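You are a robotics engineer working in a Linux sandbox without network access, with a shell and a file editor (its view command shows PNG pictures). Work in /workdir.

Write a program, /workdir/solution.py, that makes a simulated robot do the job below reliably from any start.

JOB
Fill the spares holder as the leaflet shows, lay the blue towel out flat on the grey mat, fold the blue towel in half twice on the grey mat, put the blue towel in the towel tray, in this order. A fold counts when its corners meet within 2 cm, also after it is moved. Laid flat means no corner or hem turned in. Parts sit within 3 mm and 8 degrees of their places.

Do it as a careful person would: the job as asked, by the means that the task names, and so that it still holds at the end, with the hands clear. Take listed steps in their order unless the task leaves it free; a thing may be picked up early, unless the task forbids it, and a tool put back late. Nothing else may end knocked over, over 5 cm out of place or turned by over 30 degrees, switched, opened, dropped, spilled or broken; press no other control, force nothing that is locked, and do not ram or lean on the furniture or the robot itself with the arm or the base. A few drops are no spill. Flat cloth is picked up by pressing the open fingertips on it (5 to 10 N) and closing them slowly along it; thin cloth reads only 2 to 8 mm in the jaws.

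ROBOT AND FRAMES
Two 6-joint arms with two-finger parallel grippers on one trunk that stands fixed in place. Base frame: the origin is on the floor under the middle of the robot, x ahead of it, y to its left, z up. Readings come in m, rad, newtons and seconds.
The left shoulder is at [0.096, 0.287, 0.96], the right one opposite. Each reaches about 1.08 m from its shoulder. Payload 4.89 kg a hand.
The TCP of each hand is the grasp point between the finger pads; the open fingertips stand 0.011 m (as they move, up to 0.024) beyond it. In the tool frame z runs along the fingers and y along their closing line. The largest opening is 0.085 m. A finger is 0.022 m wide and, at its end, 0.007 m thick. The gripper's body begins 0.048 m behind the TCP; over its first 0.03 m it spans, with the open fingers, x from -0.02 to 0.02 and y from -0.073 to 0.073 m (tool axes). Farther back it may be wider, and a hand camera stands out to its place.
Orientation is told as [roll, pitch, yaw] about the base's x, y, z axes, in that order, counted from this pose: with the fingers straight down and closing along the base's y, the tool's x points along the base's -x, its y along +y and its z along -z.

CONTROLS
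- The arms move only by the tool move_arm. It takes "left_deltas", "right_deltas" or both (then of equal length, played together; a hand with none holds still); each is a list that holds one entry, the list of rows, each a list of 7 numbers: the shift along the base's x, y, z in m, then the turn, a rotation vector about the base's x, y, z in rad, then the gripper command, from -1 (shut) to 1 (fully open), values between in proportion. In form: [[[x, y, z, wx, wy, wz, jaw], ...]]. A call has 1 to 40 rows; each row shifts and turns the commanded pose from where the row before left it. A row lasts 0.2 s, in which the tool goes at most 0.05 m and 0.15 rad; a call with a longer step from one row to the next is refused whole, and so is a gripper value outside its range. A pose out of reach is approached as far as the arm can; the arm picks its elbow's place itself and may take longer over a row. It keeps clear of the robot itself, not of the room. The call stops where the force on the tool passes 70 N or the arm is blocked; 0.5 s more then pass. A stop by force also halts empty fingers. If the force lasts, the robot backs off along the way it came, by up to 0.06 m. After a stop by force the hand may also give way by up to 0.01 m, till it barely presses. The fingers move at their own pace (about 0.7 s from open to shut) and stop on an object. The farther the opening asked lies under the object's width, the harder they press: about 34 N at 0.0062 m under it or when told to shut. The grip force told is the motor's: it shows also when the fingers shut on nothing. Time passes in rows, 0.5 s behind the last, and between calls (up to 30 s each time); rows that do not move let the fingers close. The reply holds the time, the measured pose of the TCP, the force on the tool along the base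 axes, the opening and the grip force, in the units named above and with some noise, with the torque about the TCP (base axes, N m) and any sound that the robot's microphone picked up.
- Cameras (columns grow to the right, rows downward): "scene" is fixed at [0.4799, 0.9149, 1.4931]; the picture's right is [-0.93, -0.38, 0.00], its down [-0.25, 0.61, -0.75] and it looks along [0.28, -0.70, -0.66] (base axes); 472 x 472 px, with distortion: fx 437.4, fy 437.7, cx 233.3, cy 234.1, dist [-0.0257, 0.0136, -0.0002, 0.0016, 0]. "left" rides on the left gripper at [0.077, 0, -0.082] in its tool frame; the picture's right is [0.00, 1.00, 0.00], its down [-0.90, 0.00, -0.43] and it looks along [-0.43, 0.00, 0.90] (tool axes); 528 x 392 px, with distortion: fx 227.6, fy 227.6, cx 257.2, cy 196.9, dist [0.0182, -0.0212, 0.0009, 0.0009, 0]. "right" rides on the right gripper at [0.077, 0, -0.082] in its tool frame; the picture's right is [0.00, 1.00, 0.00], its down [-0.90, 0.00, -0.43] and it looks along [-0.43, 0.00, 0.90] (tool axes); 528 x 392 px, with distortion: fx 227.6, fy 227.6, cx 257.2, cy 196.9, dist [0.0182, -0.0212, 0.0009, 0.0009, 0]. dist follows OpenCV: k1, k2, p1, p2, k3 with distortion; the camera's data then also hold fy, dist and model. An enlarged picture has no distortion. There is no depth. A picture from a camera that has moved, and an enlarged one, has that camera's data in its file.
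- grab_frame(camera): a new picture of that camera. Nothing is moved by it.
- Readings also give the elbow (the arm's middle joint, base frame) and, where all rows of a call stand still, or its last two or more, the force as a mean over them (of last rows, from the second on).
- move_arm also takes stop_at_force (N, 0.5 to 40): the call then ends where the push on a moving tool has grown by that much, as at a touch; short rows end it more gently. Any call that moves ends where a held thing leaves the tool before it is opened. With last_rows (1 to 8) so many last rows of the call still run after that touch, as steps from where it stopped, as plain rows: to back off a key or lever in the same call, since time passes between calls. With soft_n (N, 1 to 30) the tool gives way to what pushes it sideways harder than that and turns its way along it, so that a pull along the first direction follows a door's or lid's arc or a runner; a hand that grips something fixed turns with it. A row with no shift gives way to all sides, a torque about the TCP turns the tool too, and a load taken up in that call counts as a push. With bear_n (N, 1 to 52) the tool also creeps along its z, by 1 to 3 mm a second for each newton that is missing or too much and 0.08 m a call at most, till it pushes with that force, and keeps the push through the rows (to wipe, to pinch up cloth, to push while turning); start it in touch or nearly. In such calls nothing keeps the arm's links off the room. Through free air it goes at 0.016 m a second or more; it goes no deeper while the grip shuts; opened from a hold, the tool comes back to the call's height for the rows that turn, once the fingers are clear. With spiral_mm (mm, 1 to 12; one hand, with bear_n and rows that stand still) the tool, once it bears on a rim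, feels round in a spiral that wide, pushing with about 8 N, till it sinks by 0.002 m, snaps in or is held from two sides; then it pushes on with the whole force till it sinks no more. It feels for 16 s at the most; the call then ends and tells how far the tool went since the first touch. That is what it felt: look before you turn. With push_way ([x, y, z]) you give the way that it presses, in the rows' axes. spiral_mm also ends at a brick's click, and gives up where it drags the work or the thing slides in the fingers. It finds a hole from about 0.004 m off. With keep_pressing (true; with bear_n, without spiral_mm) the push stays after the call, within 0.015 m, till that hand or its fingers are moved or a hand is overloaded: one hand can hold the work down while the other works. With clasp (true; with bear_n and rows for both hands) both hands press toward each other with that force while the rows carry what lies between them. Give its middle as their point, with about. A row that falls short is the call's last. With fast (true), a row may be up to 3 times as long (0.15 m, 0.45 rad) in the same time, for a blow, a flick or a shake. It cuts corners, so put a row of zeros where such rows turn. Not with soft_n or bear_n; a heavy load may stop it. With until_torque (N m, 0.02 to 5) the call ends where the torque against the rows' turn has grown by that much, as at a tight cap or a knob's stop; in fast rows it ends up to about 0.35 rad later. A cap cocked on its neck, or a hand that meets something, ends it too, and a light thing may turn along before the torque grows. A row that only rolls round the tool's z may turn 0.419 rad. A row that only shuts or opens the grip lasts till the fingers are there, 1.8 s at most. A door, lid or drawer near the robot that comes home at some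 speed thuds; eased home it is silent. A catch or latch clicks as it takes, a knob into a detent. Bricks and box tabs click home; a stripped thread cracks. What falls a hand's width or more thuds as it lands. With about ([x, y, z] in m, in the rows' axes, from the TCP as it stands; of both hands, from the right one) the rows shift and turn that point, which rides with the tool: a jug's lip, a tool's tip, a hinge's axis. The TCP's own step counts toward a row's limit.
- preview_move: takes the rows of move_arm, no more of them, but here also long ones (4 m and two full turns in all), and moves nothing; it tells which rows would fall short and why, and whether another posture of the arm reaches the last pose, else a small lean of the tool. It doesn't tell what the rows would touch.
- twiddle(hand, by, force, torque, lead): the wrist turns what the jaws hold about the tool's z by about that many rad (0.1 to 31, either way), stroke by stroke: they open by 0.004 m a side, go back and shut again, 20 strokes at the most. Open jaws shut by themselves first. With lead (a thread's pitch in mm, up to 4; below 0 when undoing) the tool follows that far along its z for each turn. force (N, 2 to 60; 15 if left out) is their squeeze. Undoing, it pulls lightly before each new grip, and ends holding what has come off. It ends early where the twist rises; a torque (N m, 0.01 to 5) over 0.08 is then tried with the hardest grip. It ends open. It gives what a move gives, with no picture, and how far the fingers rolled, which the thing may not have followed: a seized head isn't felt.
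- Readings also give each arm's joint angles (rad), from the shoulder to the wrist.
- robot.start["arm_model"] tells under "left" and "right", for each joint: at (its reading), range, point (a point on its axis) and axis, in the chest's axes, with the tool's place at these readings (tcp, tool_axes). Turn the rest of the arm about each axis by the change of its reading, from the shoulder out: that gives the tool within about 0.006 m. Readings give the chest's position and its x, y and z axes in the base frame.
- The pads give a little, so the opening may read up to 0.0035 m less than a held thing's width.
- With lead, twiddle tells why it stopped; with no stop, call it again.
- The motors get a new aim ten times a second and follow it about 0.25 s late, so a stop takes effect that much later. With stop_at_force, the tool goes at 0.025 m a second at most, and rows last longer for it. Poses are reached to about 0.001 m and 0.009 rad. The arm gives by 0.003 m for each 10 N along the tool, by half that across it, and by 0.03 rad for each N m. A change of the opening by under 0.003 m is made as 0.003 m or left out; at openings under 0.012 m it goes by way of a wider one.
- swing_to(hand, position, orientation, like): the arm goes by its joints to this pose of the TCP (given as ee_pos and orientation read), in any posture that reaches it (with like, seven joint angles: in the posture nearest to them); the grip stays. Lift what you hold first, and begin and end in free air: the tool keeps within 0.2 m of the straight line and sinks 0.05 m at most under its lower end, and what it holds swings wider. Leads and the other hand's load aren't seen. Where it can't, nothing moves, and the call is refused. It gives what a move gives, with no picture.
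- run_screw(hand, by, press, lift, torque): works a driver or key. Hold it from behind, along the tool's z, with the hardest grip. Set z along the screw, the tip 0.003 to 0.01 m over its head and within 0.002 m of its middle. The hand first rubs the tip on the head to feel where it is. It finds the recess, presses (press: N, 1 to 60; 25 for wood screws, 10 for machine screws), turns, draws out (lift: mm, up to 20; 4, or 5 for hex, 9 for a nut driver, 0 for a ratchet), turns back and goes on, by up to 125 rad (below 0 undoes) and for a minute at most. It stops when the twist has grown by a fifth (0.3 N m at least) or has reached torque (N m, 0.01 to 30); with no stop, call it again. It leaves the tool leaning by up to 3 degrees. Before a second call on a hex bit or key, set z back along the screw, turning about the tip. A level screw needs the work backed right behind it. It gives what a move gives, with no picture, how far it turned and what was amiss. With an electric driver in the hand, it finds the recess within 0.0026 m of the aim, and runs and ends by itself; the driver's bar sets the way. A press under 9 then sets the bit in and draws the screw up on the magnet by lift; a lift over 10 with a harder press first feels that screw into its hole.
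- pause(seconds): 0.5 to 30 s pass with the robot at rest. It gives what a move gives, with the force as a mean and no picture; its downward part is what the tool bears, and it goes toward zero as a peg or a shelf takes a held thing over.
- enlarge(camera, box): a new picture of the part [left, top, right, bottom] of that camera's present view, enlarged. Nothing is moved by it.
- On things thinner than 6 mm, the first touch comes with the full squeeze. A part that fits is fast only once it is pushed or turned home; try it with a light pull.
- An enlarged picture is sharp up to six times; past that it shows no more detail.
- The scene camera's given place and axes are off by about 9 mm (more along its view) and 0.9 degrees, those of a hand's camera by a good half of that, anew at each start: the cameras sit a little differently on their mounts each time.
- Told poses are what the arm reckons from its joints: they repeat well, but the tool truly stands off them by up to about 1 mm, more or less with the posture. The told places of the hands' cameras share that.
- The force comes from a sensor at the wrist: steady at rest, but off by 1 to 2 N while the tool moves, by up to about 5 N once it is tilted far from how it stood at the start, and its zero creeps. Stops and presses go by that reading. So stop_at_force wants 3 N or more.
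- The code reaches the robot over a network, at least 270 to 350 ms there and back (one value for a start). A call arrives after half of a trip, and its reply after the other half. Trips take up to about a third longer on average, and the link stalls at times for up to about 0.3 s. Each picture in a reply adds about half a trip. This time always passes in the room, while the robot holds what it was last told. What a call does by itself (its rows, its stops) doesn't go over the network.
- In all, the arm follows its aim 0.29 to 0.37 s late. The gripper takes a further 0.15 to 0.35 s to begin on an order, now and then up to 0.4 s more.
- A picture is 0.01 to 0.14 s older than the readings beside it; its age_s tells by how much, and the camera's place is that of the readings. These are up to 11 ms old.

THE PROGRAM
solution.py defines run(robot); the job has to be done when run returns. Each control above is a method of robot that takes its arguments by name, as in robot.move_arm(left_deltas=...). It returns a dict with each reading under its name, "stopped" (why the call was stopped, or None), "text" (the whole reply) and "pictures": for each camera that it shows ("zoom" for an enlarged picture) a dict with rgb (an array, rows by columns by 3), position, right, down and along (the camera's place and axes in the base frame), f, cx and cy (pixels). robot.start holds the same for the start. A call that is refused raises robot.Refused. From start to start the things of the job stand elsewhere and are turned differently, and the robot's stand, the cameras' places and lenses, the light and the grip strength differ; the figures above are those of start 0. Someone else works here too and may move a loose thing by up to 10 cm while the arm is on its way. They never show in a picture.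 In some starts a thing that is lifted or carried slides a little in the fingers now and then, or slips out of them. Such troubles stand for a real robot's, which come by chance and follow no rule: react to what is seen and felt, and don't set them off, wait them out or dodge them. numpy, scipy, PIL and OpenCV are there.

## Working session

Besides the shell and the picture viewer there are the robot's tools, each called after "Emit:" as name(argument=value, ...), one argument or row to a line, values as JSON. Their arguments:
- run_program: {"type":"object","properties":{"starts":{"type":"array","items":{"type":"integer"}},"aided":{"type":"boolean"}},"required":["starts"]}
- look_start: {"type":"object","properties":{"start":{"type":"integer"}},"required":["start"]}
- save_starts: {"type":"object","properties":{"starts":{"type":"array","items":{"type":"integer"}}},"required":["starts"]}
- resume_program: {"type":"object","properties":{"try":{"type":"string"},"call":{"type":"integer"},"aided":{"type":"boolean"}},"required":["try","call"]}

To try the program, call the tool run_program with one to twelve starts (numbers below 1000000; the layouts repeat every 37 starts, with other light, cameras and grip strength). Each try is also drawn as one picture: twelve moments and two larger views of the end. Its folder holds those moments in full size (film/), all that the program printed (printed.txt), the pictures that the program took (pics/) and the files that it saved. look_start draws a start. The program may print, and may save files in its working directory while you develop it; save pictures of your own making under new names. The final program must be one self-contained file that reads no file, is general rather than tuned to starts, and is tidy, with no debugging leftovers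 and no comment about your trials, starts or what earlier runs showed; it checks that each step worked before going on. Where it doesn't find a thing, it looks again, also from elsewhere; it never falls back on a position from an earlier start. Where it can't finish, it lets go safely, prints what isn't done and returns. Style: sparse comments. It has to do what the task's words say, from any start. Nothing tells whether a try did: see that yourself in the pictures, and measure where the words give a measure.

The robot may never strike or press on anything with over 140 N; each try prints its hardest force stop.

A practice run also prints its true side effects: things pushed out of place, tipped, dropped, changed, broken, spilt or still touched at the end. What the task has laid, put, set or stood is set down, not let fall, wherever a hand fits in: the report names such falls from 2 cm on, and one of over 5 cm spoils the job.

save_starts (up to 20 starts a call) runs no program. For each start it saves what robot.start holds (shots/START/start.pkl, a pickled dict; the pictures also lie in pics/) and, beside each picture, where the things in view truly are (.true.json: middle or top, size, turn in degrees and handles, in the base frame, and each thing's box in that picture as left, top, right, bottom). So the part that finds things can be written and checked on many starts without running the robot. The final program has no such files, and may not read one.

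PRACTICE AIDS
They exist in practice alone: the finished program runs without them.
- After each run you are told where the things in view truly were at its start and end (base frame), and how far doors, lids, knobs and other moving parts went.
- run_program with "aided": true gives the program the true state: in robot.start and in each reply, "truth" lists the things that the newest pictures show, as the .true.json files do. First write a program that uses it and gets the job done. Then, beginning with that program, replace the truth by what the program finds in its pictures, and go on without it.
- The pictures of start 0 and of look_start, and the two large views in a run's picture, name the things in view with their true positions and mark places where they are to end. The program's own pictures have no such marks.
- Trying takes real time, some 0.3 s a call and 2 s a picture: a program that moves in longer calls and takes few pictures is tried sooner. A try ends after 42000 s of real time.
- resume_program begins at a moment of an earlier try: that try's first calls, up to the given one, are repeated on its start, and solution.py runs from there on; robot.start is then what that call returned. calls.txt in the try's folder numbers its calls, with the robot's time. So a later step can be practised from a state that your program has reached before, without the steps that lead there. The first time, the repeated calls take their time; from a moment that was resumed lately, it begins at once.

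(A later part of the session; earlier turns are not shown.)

View /workdir/view/a.png

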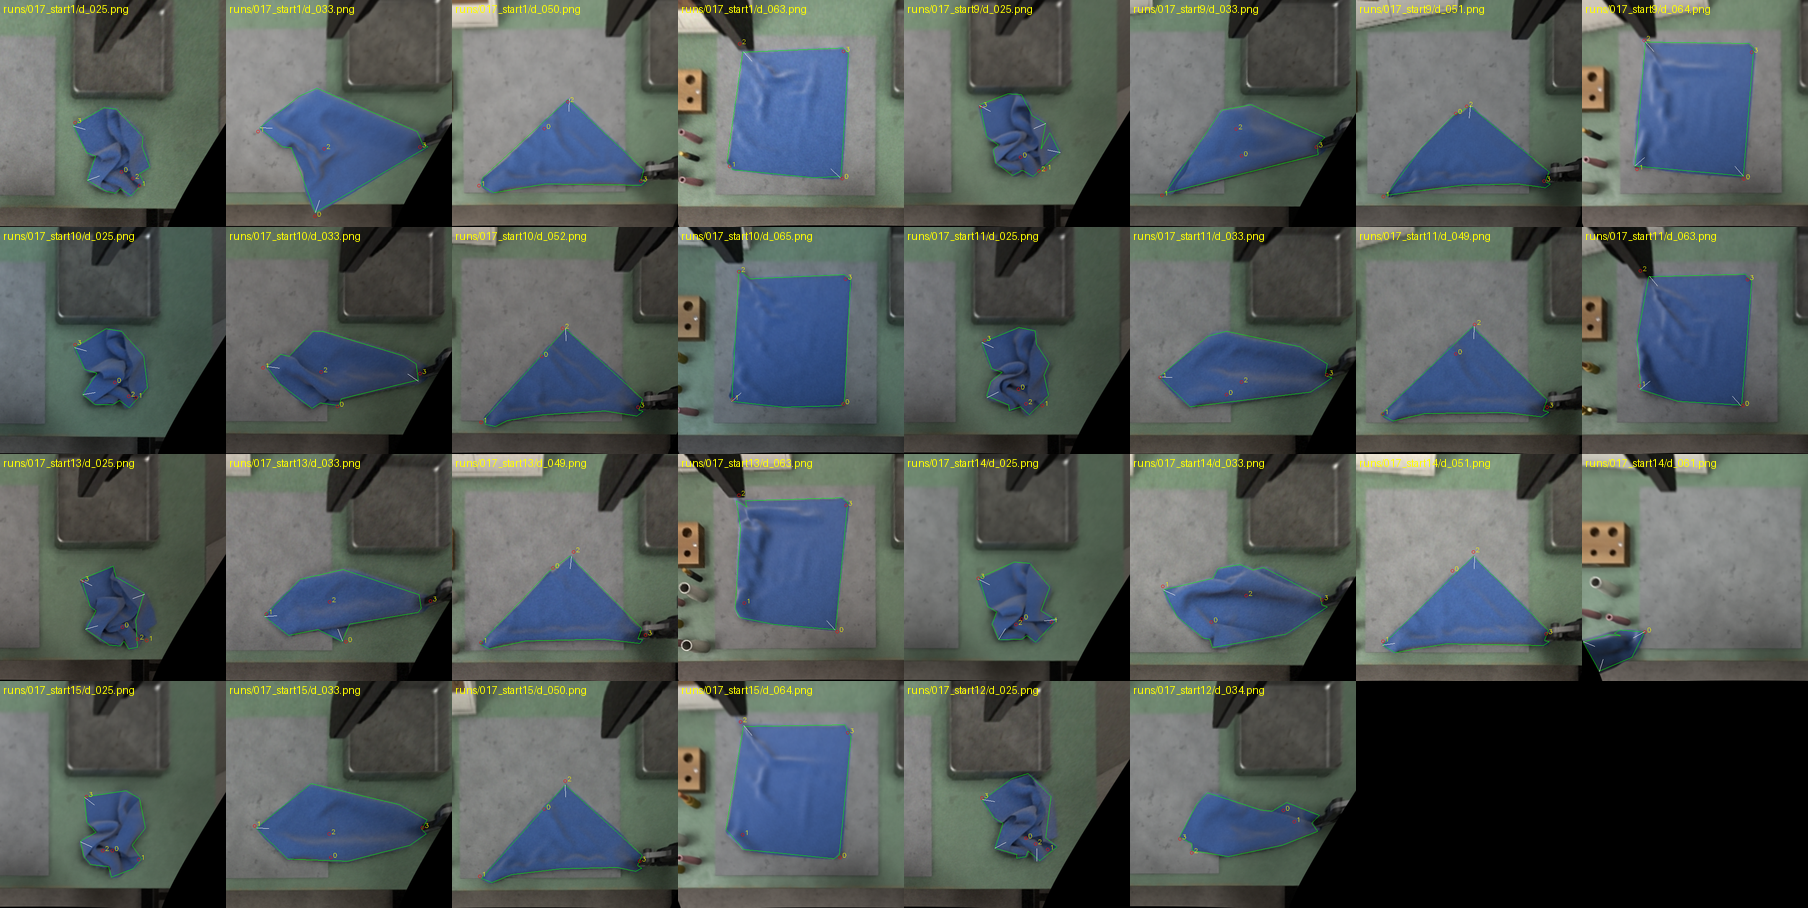

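```bash
cd /workdir && ls && cat src/10_core.py && cat build.sh lg.sh
```

```text
build.sh
exp
lg.sh
mont.py
pics
plans.py
runs
sheet.py
shots
show.sh
solution.py
src
start0
view
import cv2
import numpy as np
from scipy import ndimage
from scipy.optimize import least_squares
from scipy.spatial.transform import Rotation

HANDS = ("left", "right")
SIDE = {"left": 1.0, "right": -1.0}
OTHER = {"left": "right", "right": "left"}
TOOL_DOWN = np.diag([-1.0, 1.0, -1.0])
FULL_OPEN = 0.085


class Trouble(Exception):
    """A step did not work out."""


def unit(v):
    v = np.asarray(v, float)
    return v / max(np.linalg.norm(v), 1e-9)


def heading(angle):
    return np.array([np.cos(angle), np.sin(angle)])


def bearing(v):
    return float(np.arctan2(v[1], v[0]))


def across(v):
    return np.array([-v[1], v[0]])


def wrap(angle, period=2 * np.pi):
    return (angle + period / 2) % period - period / 2


def distance(a, b):
    return float(np.linalg.norm(np.subtract(a, b)))


def pose(xy, z, yaw=0.0, lean=(0.0, 0.0)):
    """x, y, z, yaw, and the horizontal way in which the fingers lean (rad)."""
    return np.array([xy[0], xy[1], z, yaw, lean[0], lean[1]], float)


def turn_of(p):
    return Rotation.from_rotvec([p[5], -p[4], 0]) * Rotation.from_rotvec([0, 0, p[3]])


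def axes_of(p):
    return turn_of(p).as_matrix() @ TOOL_DOWN


def tip_length(width):
    """How far the fingertips stand beyond the TCP at this opening."""
    return float(np.interp(width, [0, 0.02, 0.043, 0.065, 0.085], [0.024, 0.0236, 0.0215, 0.0175, 0.011]))


class Arms:
    """Both arms: straight moves through poses, reach, and pictures."""

    def __init__(self, robot):
        self.robot = robot
        self.reading = robot.start
        self.aim = {h: np.zeros(6) for h in HANDS}
        self.opening = {h: min(robot.start[h + "_gripper_width"], FULL_OPEN) for h in HANDS}
        chest = np.array(robot.start["chest position"])
        self.root = {h: chest + robot.start["arm_model"][h]["point"][0] for h in HANDS}
        self.mount = {h: np.zeros(6) for h in HANDS}
        self.sync()

    def measured(self, hand):
        turn = Rotation.from_euler("xyz", self.reading[hand + "_orientation"])
        fingers = turn.apply([0, 0, -1])
        lean = unit(fingers[:2]) * np.arccos(np.clip(-fingers[2], -1, 1))
        yaw = (Rotation.from_rotvec([lean[1], -lean[0], 0]).inv() * turn).as_rotvec()[2]
        yaw = self.aim[hand][3] + wrap(yaw - self.aim[hand][3])
        return np.array([*self.reading[hand + "_ee_pos"], yaw, *lean])

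    def sync(self, hands=HANDS):
        for h in hands:
            self.aim[h] = self.measured(h)

    def width(self, hand):
        return self.reading[hand + "_gripper_width"]

    def force(self, hand):
        return np.array(self.reading[hand + "_ft_force"], float)

    def spare_reach(self, hand, p):
        """Metres by which the arm could still stretch in pose p."""
        fingers = axes_of(p)[:, 2]
        wrist = p[:3] - 0.242 * fingers - self.root[hand]
        offset = np.arcsin(min(1.0, 0.134 / np.hypot(*wrist[:2])))
        out = np.append(heading(bearing(wrist) + SIDE[hand] * offset), 0)
        normal = np.array([-out[1], out[0], 0])
        wrist = wrist - 0.1 * unit(np.cross(fingers, normal))
        return 0.817 - float(np.hypot(wrist @ out, wrist[2]))

    def outward(self, hand, xy):
        return unit(np.asarray(xy)[:2] - self.root[hand][:2])

    def within_reach(self, hand, p, way=None, spare=0.02, most=1.1):
        """Pose p, leaned along way just enough to be reached; None if it can't be."""
        way = self.outward(hand, p) if way is None else way
        for extra in np.arange(0, most + 1e-6, 0.02):
            q = p.copy()
            q[4:] += way * extra
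            if self.spare_reach(hand, q) >= spare:
                return q
        return None

    def rows(self, legs):
        rows = {h: [] for h in HANDS if any(h in leg or h + "_width" in leg for leg in legs)}
        for leg in legs:
            goal = {h: leg.get(h, self.aim[h]) for h in rows}
            count = leg.get("rows", 1)
            for h in rows:
                change = goal[h] - self.aim[h]
                turn = abs(change[3]) + np.hypot(*change[4:])
                count = max(count, np.linalg.norm(change[:3]) / leg.get("step", 0.048), turn / 0.145)
            count = int(np.ceil(count - 1e-6))
            for h in rows:
                poses = np.linspace(self.aim[h], goal[h], count + 1)
                width = leg.get(h + "_width", self.opening[h])
                widths = np.linspace(self.opening[h] if leg.get("gently") else width, width, count + 1)
                for a, b, w in zip(poses, poses[1:], widths[1:]):
                    turn = (turn_of(b) * turn_of(a).inv()).as_rotvec()
                    jaw = np.clip(2 * w / FULL_OPEN - 1, -1, 1)
                    rows[h].append([float(v) for v in (*(b - a)[:3], *turn, jaw)])
                self.aim[h], self.opening[h] = np.array(goal[h], float), width
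        return rows

    def move(self, *legs, **options):
        """Each leg is a dict of goal poses and widths. Returns why it stopped, or None."""
        rows = self.rows(legs)
        count = len(next(iter(rows.values())))
        for first in range(0, count, 40):
            deltas = {h + "_deltas": [r[first:first + 40]] for h, r in rows.items()}
            try:
                self.reading = self.robot.move_arm(**deltas, **options)
                stopped = self.reading["stopped"]
            except self.robot.Refused as refusal:
                stopped = f"refused: {refusal}"
            if not stopped and "approached as far as" in self.reading["text"]:
                stopped = "out of reach"
            if stopped:
                self.sync(rows)
                return stopped
        for h in rows:
            free = np.linalg.norm(self.force(h)) < 3.5
            if "bear_n" in options or (free and distance(self.measured(h)[:3], self.aim[h][:3]) > 0.002):
                self.sync([h])
        return None

    def look(self, camera, box=None):
        if box is None:
            picture = self.robot.grab_frame(camera=camera)["pictures"][camera]
        else:
            picture = self.robot.enlarge(camera=camera, box=[int(v) for v in box])["pictures"]["zoom"]
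        return View(picture, self.mount.get(camera))


class View:
    """A picture with its camera; mount is the camera's error in its own axes (shift, turn)."""

    def __init__(self, picture, mount=None):
        self.rgb = np.asarray(picture["rgb"], np.uint8)
        self.told_place = np.array(picture["position"], float)
        told = np.array([picture[k] for k in ("right", "down", "along")], float).T
        self.told_axes = Rotation.from_matrix(told).as_matrix()
        f = picture["f"]
        self.matrix = np.array([[f, 0, picture["cx"]], [0, picture.get("fy", f), picture["cy"]], [0, 0, 1]])
        self.dist = np.array(picture.get("dist", np.zeros(5)), float)
        self.set_mount(np.zeros(6) if mount is None else mount)

    def set_mount(self, mount):
        self.place = self.told_place + self.told_axes @ mount[:3]
        self.axes = self.told_axes @ Rotation.from_rotvec(mount[3:]).as_matrix()

    def project(self, points):
        local = (np.asarray(points, float) - self.place) @ self.axes
        depth = np.maximum(local[..., 2], 1e-3)
        x, y = local[..., 0] / depth, local[..., 1] / depth
        k1, k2, p1, p2, _ = self.dist
        r2 = np.minimum(x * x + y * y, 2.6)
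        gain = 1 + k1 * r2 + k2 * r2 * r2
        u = x * gain + 2 * p1 * x * y + p2 * (r2 + 2 * x * x)
        v = y * gain + 2 * p2 * x * y + p1 * (r2 + 2 * y * y)
        return np.stack([u, v], -1) * self.matrix[[0, 1], [0, 1]] + self.matrix[:2, 2]

    def rays(self, pixels):
        pixels = np.asarray(pixels, float)
        flat = cv2.undistortPoints(pixels.reshape(-1, 1, 2), self.matrix, self.dist).reshape(-1, 2)
        return (np.c_[flat, np.ones(len(flat))] @ self.axes.T).reshape(*pixels.shape[:-1], 3)

    def on_level(self, pixels, z):
        rays = self.rays(pixels)
        return (self.place + rays * ((z - self.place[2]) / rays[..., 2:]))[..., :2]

    def plan(self, grid, z, image=None):
        """The picture as seen from straight above at height z."""
        pixels = self.project(grid.points(z)).astype(np.float32)
        return cv2.remap(self.rgb if image is None else image, pixels, None, cv2.INTER_LINEAR)


class Grid:
    """A map of the table: rows run toward the robot, columns to its right."""

    def __init__(self, middle, half, cell):
        self.cell = cell
        self.origin = np.asarray(middle, float)[:2] + half
        self.shape = tuple(int(n) for n in np.round(2 * np.broadcast_to(half, 2) / cell) + 1)

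    def points(self, z):
        rows, columns = np.indices(self.shape)
        xy = self.place(np.stack([columns, rows], -1))
        return np.dstack([xy, np.full(self.shape, z)])

    def place(self, pixels):
        return self.origin - np.asarray(pixels, float)[..., ::-1] * self.cell

    def pixel(self, xy):
        return ((self.origin - np.asarray(xy, float)[..., :2]) / self.cell)[..., ::-1]
#!/bin/bash
cat src/10_core.py src/40_cloth.py src/dev.py "$@" > solution.py; python3 -c "import solution"; date
#!/bin/bash
sed -E 's/move_arm//; s/grab_frame/pic/; s/wall [0-9]+ //; s/, /,/g' runs/$1*/log.txt | cut -c1-${2:-170}
```

```bash
cd /workdir && cat src/40_cloth.py
```

```text
TOWEL = (0.28, 0.32)
MAT = 0.39
HELD = 0.0011


def raised(p, dz):
    return p + np.array([0, 0, dz, 0, 0, 0])


def shifted(p, xy, dz=0.0):
    return p + np.array([xy[0], xy[1], dz, 0, 0, 0])


def fingertips(p, width=0.0):
    return p[:3] + axes_of(p)[:, 2] * tip_length(width)


def blueness(rgb):
    f = cv2.GaussianBlur(rgb.astype(np.float32), (0, 0), 0.7)
    return (f[..., 2] - 0.5 * (f[..., 0] + f[..., 1])) / (f.mean(-1) + 12)


class Shape:
    """The towel's outline on the table."""

    def __init__(self, image, grid):
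        self.image, self.grid = image, grid
        blue = blueness(image)
        strong = cv2.morphologyEx((blue > 0.3).astype(np.uint8), cv2.MORPH_OPEN, np.ones((5, 5)))
        labels, count = ndimage.label(strong)
        if not count:
            raise Trouble("no towel in view")
        core = labels == 1 + np.argmax(np.bincount(labels.ravel())[1:])
        rim = ndimage.binary_dilation(core, iterations=6)
        around = ndimage.binary_dilation(rim, iterations=6) & ~rim
        level = 0.55 * np.median(blue[around]) + 0.45 * np.median(blue[core])
        mask = ((blue > level) & rim | core).astype(np.uint8)
        contour = max(cv2.findContours(mask, cv2.RETR_EXTERNAL, cv2.CHAIN_APPROX_NONE)[0], key=cv2.contourArea)
        self.mask = cv2.drawContours(np.zeros_like(mask), [contour], -1, 1, -1)
        self.outline = grid.place(contour[:, 0])
        self.share = self.mask.sum() * grid.cell ** 2 / np.prod(TOWEL)
        self.middle = grid.place(np.array(ndimage.center_of_mass(self.mask))[::-1])

    def tip(self, way, near=None, within=0.04):
        points = self.outline
        if near is not None:
            points = points[np.linalg.norm(points - near, axis=1) < within]
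        return points[np.argmax(points @ way)] if len(points) else None

    def inward(self, point, radius=0.045):
        cells = self.grid.place(np.argwhere(self.mask)[:, ::-1])
        return unit(cells[np.linalg.norm(cells - point, axis=1) < radius].mean(0) - point)

    def hems(self):
        """Straight stretches of the outline, each as (start, end), the cloth lying on its left."""
        points = self.outline
        if cv2.contourArea(points.astype(np.float32), True) < 0:
            points = points[::-1]
        nodes = cv2.approxPolyDP(points.astype(np.float32), 0.007, True)[:, 0].astype(float)
        return list(zip(nodes, np.roll(nodes, -1, 0)))

    def corners(self):
        """Square corners with straight sides: (place, way inward)."""
        found = []
        hems = self.hems()
        for (a, b), (_, c) in zip(hems, hems[1:] + hems[:1]):
            bend = wrap(bearing(c - b) - bearing(b - a))
            if abs(bend - np.pi / 2) < 0.4 and min(distance(a, b), distance(b, c)) > 0.035:
                way = unit(unit(a - b) + unit(c - b))
                found.append((self.tip(-way, b, 0.02), way))
        return found

    def quad(self):
        """The outline's tips toward the corners of the rectangle round it, anticlockwise."""
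        box = cv2.boxPoints(cv2.minAreaRect(self.outline.astype(np.float32) * 1000)) / 1000
        box = box[np.argsort([bearing(b - box.mean(0)) for b in box])]
        ways = [unit(unit(box[k] - box[k - 1]) + unit(box[k] - box[(k + 1) % 4])) for k in range(4)]
        return np.array([self.tip(way) for way in ways])

    def named(self):
        """The four tips by (near or far, hand)."""
        quad = self.quad()
        first = np.argmax(quad @ [1, 1])
        keys = (("far", "left"), ("near", "left"), ("near", "right"), ("far", "right"))
        return dict(zip(keys, np.roll(quad, -first, 0)))

    def is_flat(self):
        quad = self.quad()
        sides = np.linalg.norm(quad - np.roll(quad, 1, 0), axis=1)
        wanted = np.tile(TOWEL if sides[0] < sides[1] else TOWEL[::-1], 2)
        diagonals = np.linalg.norm(quad[:2] - quad[2:], axis=1)
        return self.share > 0.96 and (wanted - sides).max() < 0.012 and diagonals.min() > np.hypot(*TOWEL) - 0.015


class TowelWork:
    def __init__(self, arms, table_z, mat):
        self.arms, self.table_z, self.mat = arms, table_z, np.asarray(mat, float)
        self.mat_z = table_z + 0.004
        self.grid = Grid(self.mat + [0, -0.17], np.array([0.27, 0.5]), 0.001)
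        self.holding = set()

    def note(self, *a):
        pass

    def snap(self, p):
        return p

    def floor(self, xy):
        return self.mat_z if np.abs(xy[:2] - self.mat).max() < MAT / 2 + 0.012 else self.table_z

    def tips(self, hand, xy, z, yaw=None, lean=(0.0, 0.0), width=0.0, way=None):
        """The pose with the fingertips at xy and their lowest edge at z, leaning on as the reach needs."""
        arms = self.arms
        yaw = arms.aim[hand][3] if yaw is None else yaw
        way = arms.outward(hand, xy) if way is None else way
        for extra in np.arange(0, 1.2, 0.02):
            p = pose(xy, z, yaw, lean + way * extra)
            axes = axes_of(p)
            p[:3] -= axes[:, 2] * tip_length(width)
            p[2] += abs(axes[2, 0]) * 0.011 + abs(axes[2, 1]) * (width / 2 + 0.007)
            if arms.spare_reach(hand, raised(p, 0.015)) > 0.016:
                return p
        raise Trouble(f"the {hand} hand can't reach {np.round(xy, 2)}")

    def above(self, hand, p, dz):
        tips = fingertips(p)
        return self.tips(hand, tips[:2], tips[2] + dz, p[3], p[4:])

    def touching(self, hand, xy, z, yaw, width, lean=(0.0, 0.0)):
        """As tips, but leaning only so that both fingers stay level."""
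        way = heading(yaw) * np.sign(heading(yaw) @ self.arms.outward(hand, xy))
        p = self.tips(hand, xy, z, yaw, lean, width, way)
        if np.hypot(*p[4:]) > 0.75:
            raise Trouble(f"the {hand} hand can't reach the towel")
        return p

    def level_yaw(self, hand, xy, yaw, width):
        """The yaw next to the wanted one at which the hand can touch down at xy."""
        radial = bearing(self.arms.outward(hand, xy))
        for turn in (0, 0.25, 0.5, 0.8, 1.6):
            tried = yaw + np.clip(wrap(radial - yaw, np.pi), -turn, turn)
            try:
                if np.hypot(*self.touching(hand, xy, self.mat_z, tried, width)[4:]) < 0.62:
                    break
            except Trouble:
                pass
        return tried

    def aside(self, hand):
        return pose(self.mat * [0, 1] + [0.58, SIDE[hand] * 0.36], self.table_z + 0.3)

    def survey(self, hand, y=0.0):
        """Look at the towel from above with an empty hand."""
        arms, other = self.arms, OTHER[hand]
        leg = {hand: self.tips(hand, self.mat + [-0.13, y], self.table_z + 0.3, 0, (0.15, 0)), hand + "_width": FULL_OPEN}
        if other not in self.holding:
            leg[other] = self.aside(other)
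        arms.move(leg)
        shape = Shape(arms.look(hand).plan(self.grid, self.mat_z + 0.002), self.grid)
        self.note("survey", shape)
        return shape

    def close_on(self, spots, width, creep):
        """Press the open fingertips down and close them; the hand moves by creep as they do."""
        arms = self.arms
        arms.move({**{h: self.above(h, p, 0.06) for h, p in spots.items()}, **{h + "_width": width for h in spots}},
                  {h: raised(p, 0.003) for h, p in spots.items()})
        arms.move({**{h: arms.aim[h] for h in spots}, "rows": 5}, bear_n=6)
        most = {h: shifted(arms.aim[h], creep[h] * (width - 0.013) / 2) for h in spots}
        shut = {h: shifted(most[h], creep[h] * 0.005) for h in spots}
        arms.move({**most, **{h + "_width": 0.013 for h in spots}, "gently": True, "rows": 4},
                  {**shut, **{h + "_width": 0.0 for h in spots}}, bear_n=6)
        arms.move({**{h: raised(arms.aim[h], 0.018) for h in spots}, "step": 0.009})
        self.holding |= {h for h in spots if arms.width(h) >= HELD}
        self.note("grip", width, [(h, arms.width(h), round(float(np.hypot(*spots[h][4:])), 2)) for h in spots])

    def pinch(self, hand, xy, yaw, width):
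        """Gather the top layer between the fingers."""
        yaw = self.level_yaw(hand, xy, yaw, width)
        self.close_on({hand: self.touching(hand, xy, self.floor(xy) + 0.004, yaw, width)}, width, {hand: np.zeros(2)})
        return hand in self.holding

    def scoop(self, edges, depth=0.025, layers=1):
        """One finger holds the cloth down inside its edge; the other sweeps the edge up against it.

        edges gives each hand the edge's point, the way inward and the yaw.
        """
        width, spots, creep = depth + 0.014, {}, {}
        for h, (edge, into, yaw) in edges.items():
            yaw = self.level_yaw(h, edge, yaw, width)
            creep[h] = across(heading(yaw)) * np.sign(across(heading(yaw)) @ into)
            middle = edge + into * depth - creep[h] * width / 2
            tilt = 0.07 if layers == 1 else 0.11
            spots[h] = self.touching(h, middle, self.floor(edge), yaw, width, creep[h] * tilt)
        self.close_on(spots, width, creep)

    def take_tip(self, hand, tip, into, yaw):
        """Scoop up a tip of the cloth or, failing that, pinch it."""
        self.scoop({hand: (tip, into, yaw)})
        for inset, width in ((0.025, 0.045), (0.035, 0.06), (0.05, 0.075)):
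            if hand in self.holding or self.pinch(hand, tip + inset * into, yaw, width):
                return
        raise Trouble("the towel's tip would not be picked up")

    def carry(self, *legs):
        stopped = self.arms.move(*legs)
        lost = {h for h in self.holding if self.arms.width(h) < HELD}
        self.holding -= lost
        if lost or stopped:
            raise Trouble(f"the towel slipped from the {lost.pop()} hand" if lost else stopped)

    def let_go(self, *hands):
        arms = self.arms
        arms.move({h + "_width": 0.035 for h in hands}, {h: self.above(h, arms.aim[h], 0.09) for h in hands})
        self.holding -= set(hands)

    def wipe_out(self, ways, depth, z):
        """Open, tip the held edge outward with the inner finger and pat it down on height z."""
        arms = self.arms
        ends = {h: fingertips(arms.aim[h])[:2] + way * (depth + 0.004) for h, way in ways.items()}

        def at(dz):
            return {h: self.tips(h, ends[h], z + dz, lean=arms.aim[h][4:], width=0.016) for h in ways}

        arms.move({h + "_width": 0.016 for h in ways}, {**at(0.005), "step": 0.012}, {**at(-0.001), "rows": 2})
        arms.move(at(0.06))
        self.holding -= set(ways)

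    def drag(self, strokes):
        """Press the closed fingertips on the cloth and slide it from one place to another."""
        arms = self.arms
        spots = {}
        for h, (start, end) in strokes.items():
            lean = max((self.tips(h, xy, self.mat_z)[4:] for xy in (start, end)), key=np.linalg.norm)
            spots[h] = self.tips(h, start, self.floor(start) + 0.002, wrap(bearing(arms.outward(h, start)), np.pi), lean)
        arms.move({**{h: self.above(h, p, 0.06) for h, p in spots.items()}, **{h + "_width": 0.0 for h in spots}}, spots)
        arms.move({**spots, "rows": 5}, {**{h: shifted(spots[h], b - a) for h, (a, b) in strokes.items()}, "step": 0.008}, bear_n=3)
        arms.move({h: self.above(h, arms.aim[h], 0.06) for h in spots})

    def trail(self, yaw):
        """Let the towel hang from the right hand and draw it out along the table."""
        x, top = self.mat[0] - 0.08, self.table_z + 0.455
        here = self.arms.aim["right"][:2]

        def at(y, z):
            return {"right": self.tips("right", (x, self.mat[1] + y), z, yaw), "step": 0.04}

        self.carry({"right": self.tips("right", ((here[0] + x) / 2, here[1]), self.table_z + 0.28)},
                   at(-0.1, top), at(0.08, top), {**at(0.08, top), "rows": 3}, at(0.0, top - 0.06),
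                   at(-0.18, self.table_z + 0.24), at(-0.38, self.table_z + 0.05), at(-0.42, self.table_z + 0.012))

    def pair(self, x, z, span, yaws, y=0.0):
        return {h: self.tips(h, (x, self.mat[1] + y + SIDE[h] * span / 2), z, yaws[h]) for h in HANDS}

    def stretch(self, x, z, span, most, yaws, y, wanted):
        """Draw the hands apart until the cloth between them pulls with the wanted force."""
        arms = self.arms
        self.carry(self.pair(x, z, span, yaws, y), {**self.pair(x, z, span, yaws, y), "rows": 2})
        slack = arms.force("right")[1] - arms.force("left")[1]
        while span < most:
            span += 0.012
            self.carry(self.pair(x, z, span, yaws, y), {**self.pair(x, z, span, yaws, y), "rows": 2})
            pull = (arms.force("right")[1] - arms.force("left")[1] - slack) / 2
            if pull > 1.2:
                return span + (wanted - pull) / 400
        return span

    def hang(self, x, z, span, most, yaws, y=0.0, pull=3.0):
        arms = self.arms
        now = min(span, distance(*(fingertips(arms.aim[h])[:2] for h in HANDS)))
        self.carry({h: self.above(h, arms.aim[h], 0.1) for h in HANDS}, self.pair(x, z, now, yaws, y))
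        span = self.stretch(x, z, span, most, yaws, y, pull)
        self.note("span", span)
        return span

    def lay(self, start, end, drop, span, yaws, y=0.0):
        """Glide the hanging towel onto the mat so that its lower hem trails from start on."""
        way = np.sign(end - start)

        def at(x, height, step=0.03):
            return {**self.pair(x, self.mat_z + height, span, yaws, y), "step": step}

        self.carry(at(start, drop + 0.02), {**at(start, drop + 0.02), "rows": 3}, at(start + way * 0.07, drop - 0.035, 0.02),
                   at(end - way * 0.04, 0.03), at(end, 0.006, 0.015))

    def open_out(self, shape):
        """From a heap to nearly flat: find a corner, then the diagonal, then take the top layer's corner."""
        arms = self.arms
        corners = shape.corners()
        tip = shape.outline[np.argmax(np.linalg.norm(shape.outline - shape.middle, axis=1))]
        if corners:
            tip = max(corners, key=lambda c: distance(c[0], shape.middle))[0]
        for _ in range(3):
            arms.move({"left": self.aside("left")})
            into = shape.inward(tip)
            self.take_tip("right", self.snap(tip), into, wrap(bearing(into) + np.pi / 2, np.pi))
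            self.trail(0.0)
            shape = self.survey("left", 0.0)
            held = fingertips(arms.aim["right"])[:2]
            tip = shape.outline[np.argmax(np.linalg.norm(shape.outline - held, axis=1))]
            length = distance(tip, held)
            self.note("length", length)
            if length > 0.36:
                break
            self.let_go("right")
        else:
            raise Trouble("no corner of the towel was found")
        into = shape.inward(tip)
        self.take_tip("left", self.snap(tip), into, wrap(bearing(into) + np.pi / 2, np.pi))
        yaws = {h: 0.0 for h in HANDS}
        span = self.hang(self.mat[0] + 0.02, self.mat_z + 0.24, length - 0.06, 0.41, yaws, -0.03, 1.5)
        self.lay(self.mat[0] + 0.1, self.mat[0] - 0.16, 0.21, span, yaws, -0.03)
        self.let_go("left")
        shape = self.survey("left", 0.05)
        apex = shape.tip(np.array([1.0, 0]))
        band = shape.outline[shape.outline[:, 0] > apex[0] - 0.03]
        spot = np.array([apex[0] + 0.005 - np.ptp(band[:, 1]) / 2, (band[:, 1].min() + band[:, 1].max()) / 2])
        if not any(self.pinch("left", spot - [back, 0], 0.0, width) for back, width in ((0, 0.045), (0.01, 0.06))):
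            raise Trouble("the top layer would not be pinched")
        yaws = {"left": np.pi / 4, "right": np.pi / 4}
        span = self.hang(self.mat[0] - 0.1, self.mat_z + 0.34, 0.2, 0.31, yaws)
        self.lay(self.mat[0] - 0.19, self.mat[0] + 0.145, 0.3, span, yaws)
        self.let_go(*HANDS)

    def diagonals(self, corners, end):
        other = "near" if end == "far" else "far"
        return {h: unit(unit(corners[other, h] - corners[end, h]) + unit(corners[end, OTHER[h]] - corners[end, h])) for h in HANDS}

    def take_corners(self, corners, end):
        """Scoop up both near or both far corners; each hand's yaw points along the pads toward their hem."""
        ways = self.diagonals(corners, end)
        turn = 1 if end == "far" else -1
        edges = {h: (self.snap(corners[end, h]), ways[h], wrap(bearing(ways[h]) + turn * SIDE[h] * np.pi / 2)) for h in HANDS}
        self.arms.move({h: self.tips(h, edge + 0.02 * way, self.mat_z + 0.14, yaw) for h, (edge, way, yaw) in edges.items()})
        for depth in (0.025, 0.032, 0.042):
            self.scoop({h: edges[h] for h in HANDS if h not in self.holding}, depth)
            if len(self.holding) == 2:
                return depth
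        raise Trouble("a corner of the towel would not be picked up")

    def lay_again(self, shape):
        """Hang the towel by its near corners and lay it down the other way up."""
        corners = {k: self.snap(p) for k, p in shape.named().items()}
        depth = self.take_corners(corners, "near")
        yaws = {h: -SIDE[h] * np.pi / 4 for h in HANDS}
        seen = distance(corners["near", "left"], corners["near", "right"])
        span = self.hang(self.mat[0] - 0.12, self.mat_z + 0.35, min(seen - 0.05, 0.265), 0.31, yaws)
        drop = TOWEL[span < 0.268] - 0.015
        self.lay(self.mat[0] - 0.19, self.mat[0] + drop / 2 + 0.005, drop, span, yaws)
        self.wipe_out({h: unit([1, SIDE[h]]) for h in HANDS}, depth, self.mat_z + 0.002)

    def set_down(self):
        """Whatever is still held is drawn out on the mat and let go."""
        arms = self.arms
        held = [h for h in self.holding if arms.width(h) >= HELD]
        self.holding = set(held)
        for h in HANDS:
            if h not in held:
                arms.move({h: self.above(h, arms.aim[h], max(0.0, self.mat_z + 0.15 - arms.aim[h][2]))}, {h: self.aside(h)})
        if held:
            y = {h: self.mat[1] + (SIDE[h] * 0.1 if len(held) == 2 else -0.02) for h in held}
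            arms.move({h: self.tips(h, (self.mat[0] + 0.03, y[h]), max(arms.aim[h][2], self.mat_z + 0.06)) for h in held},
                      {h: self.tips(h, (self.mat[0] - 0.14, y[h]), self.mat_z + 0.012) for h in held})
            self.let_go(*held)

    def lay_flat(self, rounds=10):
        for _ in range(rounds):
            try:
                shape = self.survey("right", -0.1)
                if shape.is_flat():
                    return shape
                if shape.share > 0.62:
                    self.lay_again(shape)
                else:
                    self.open_out(shape)
            except Trouble as trouble:
                print("towel:", trouble)
                self.set_down()
        raise Trouble("the towel is not laid flat")
```

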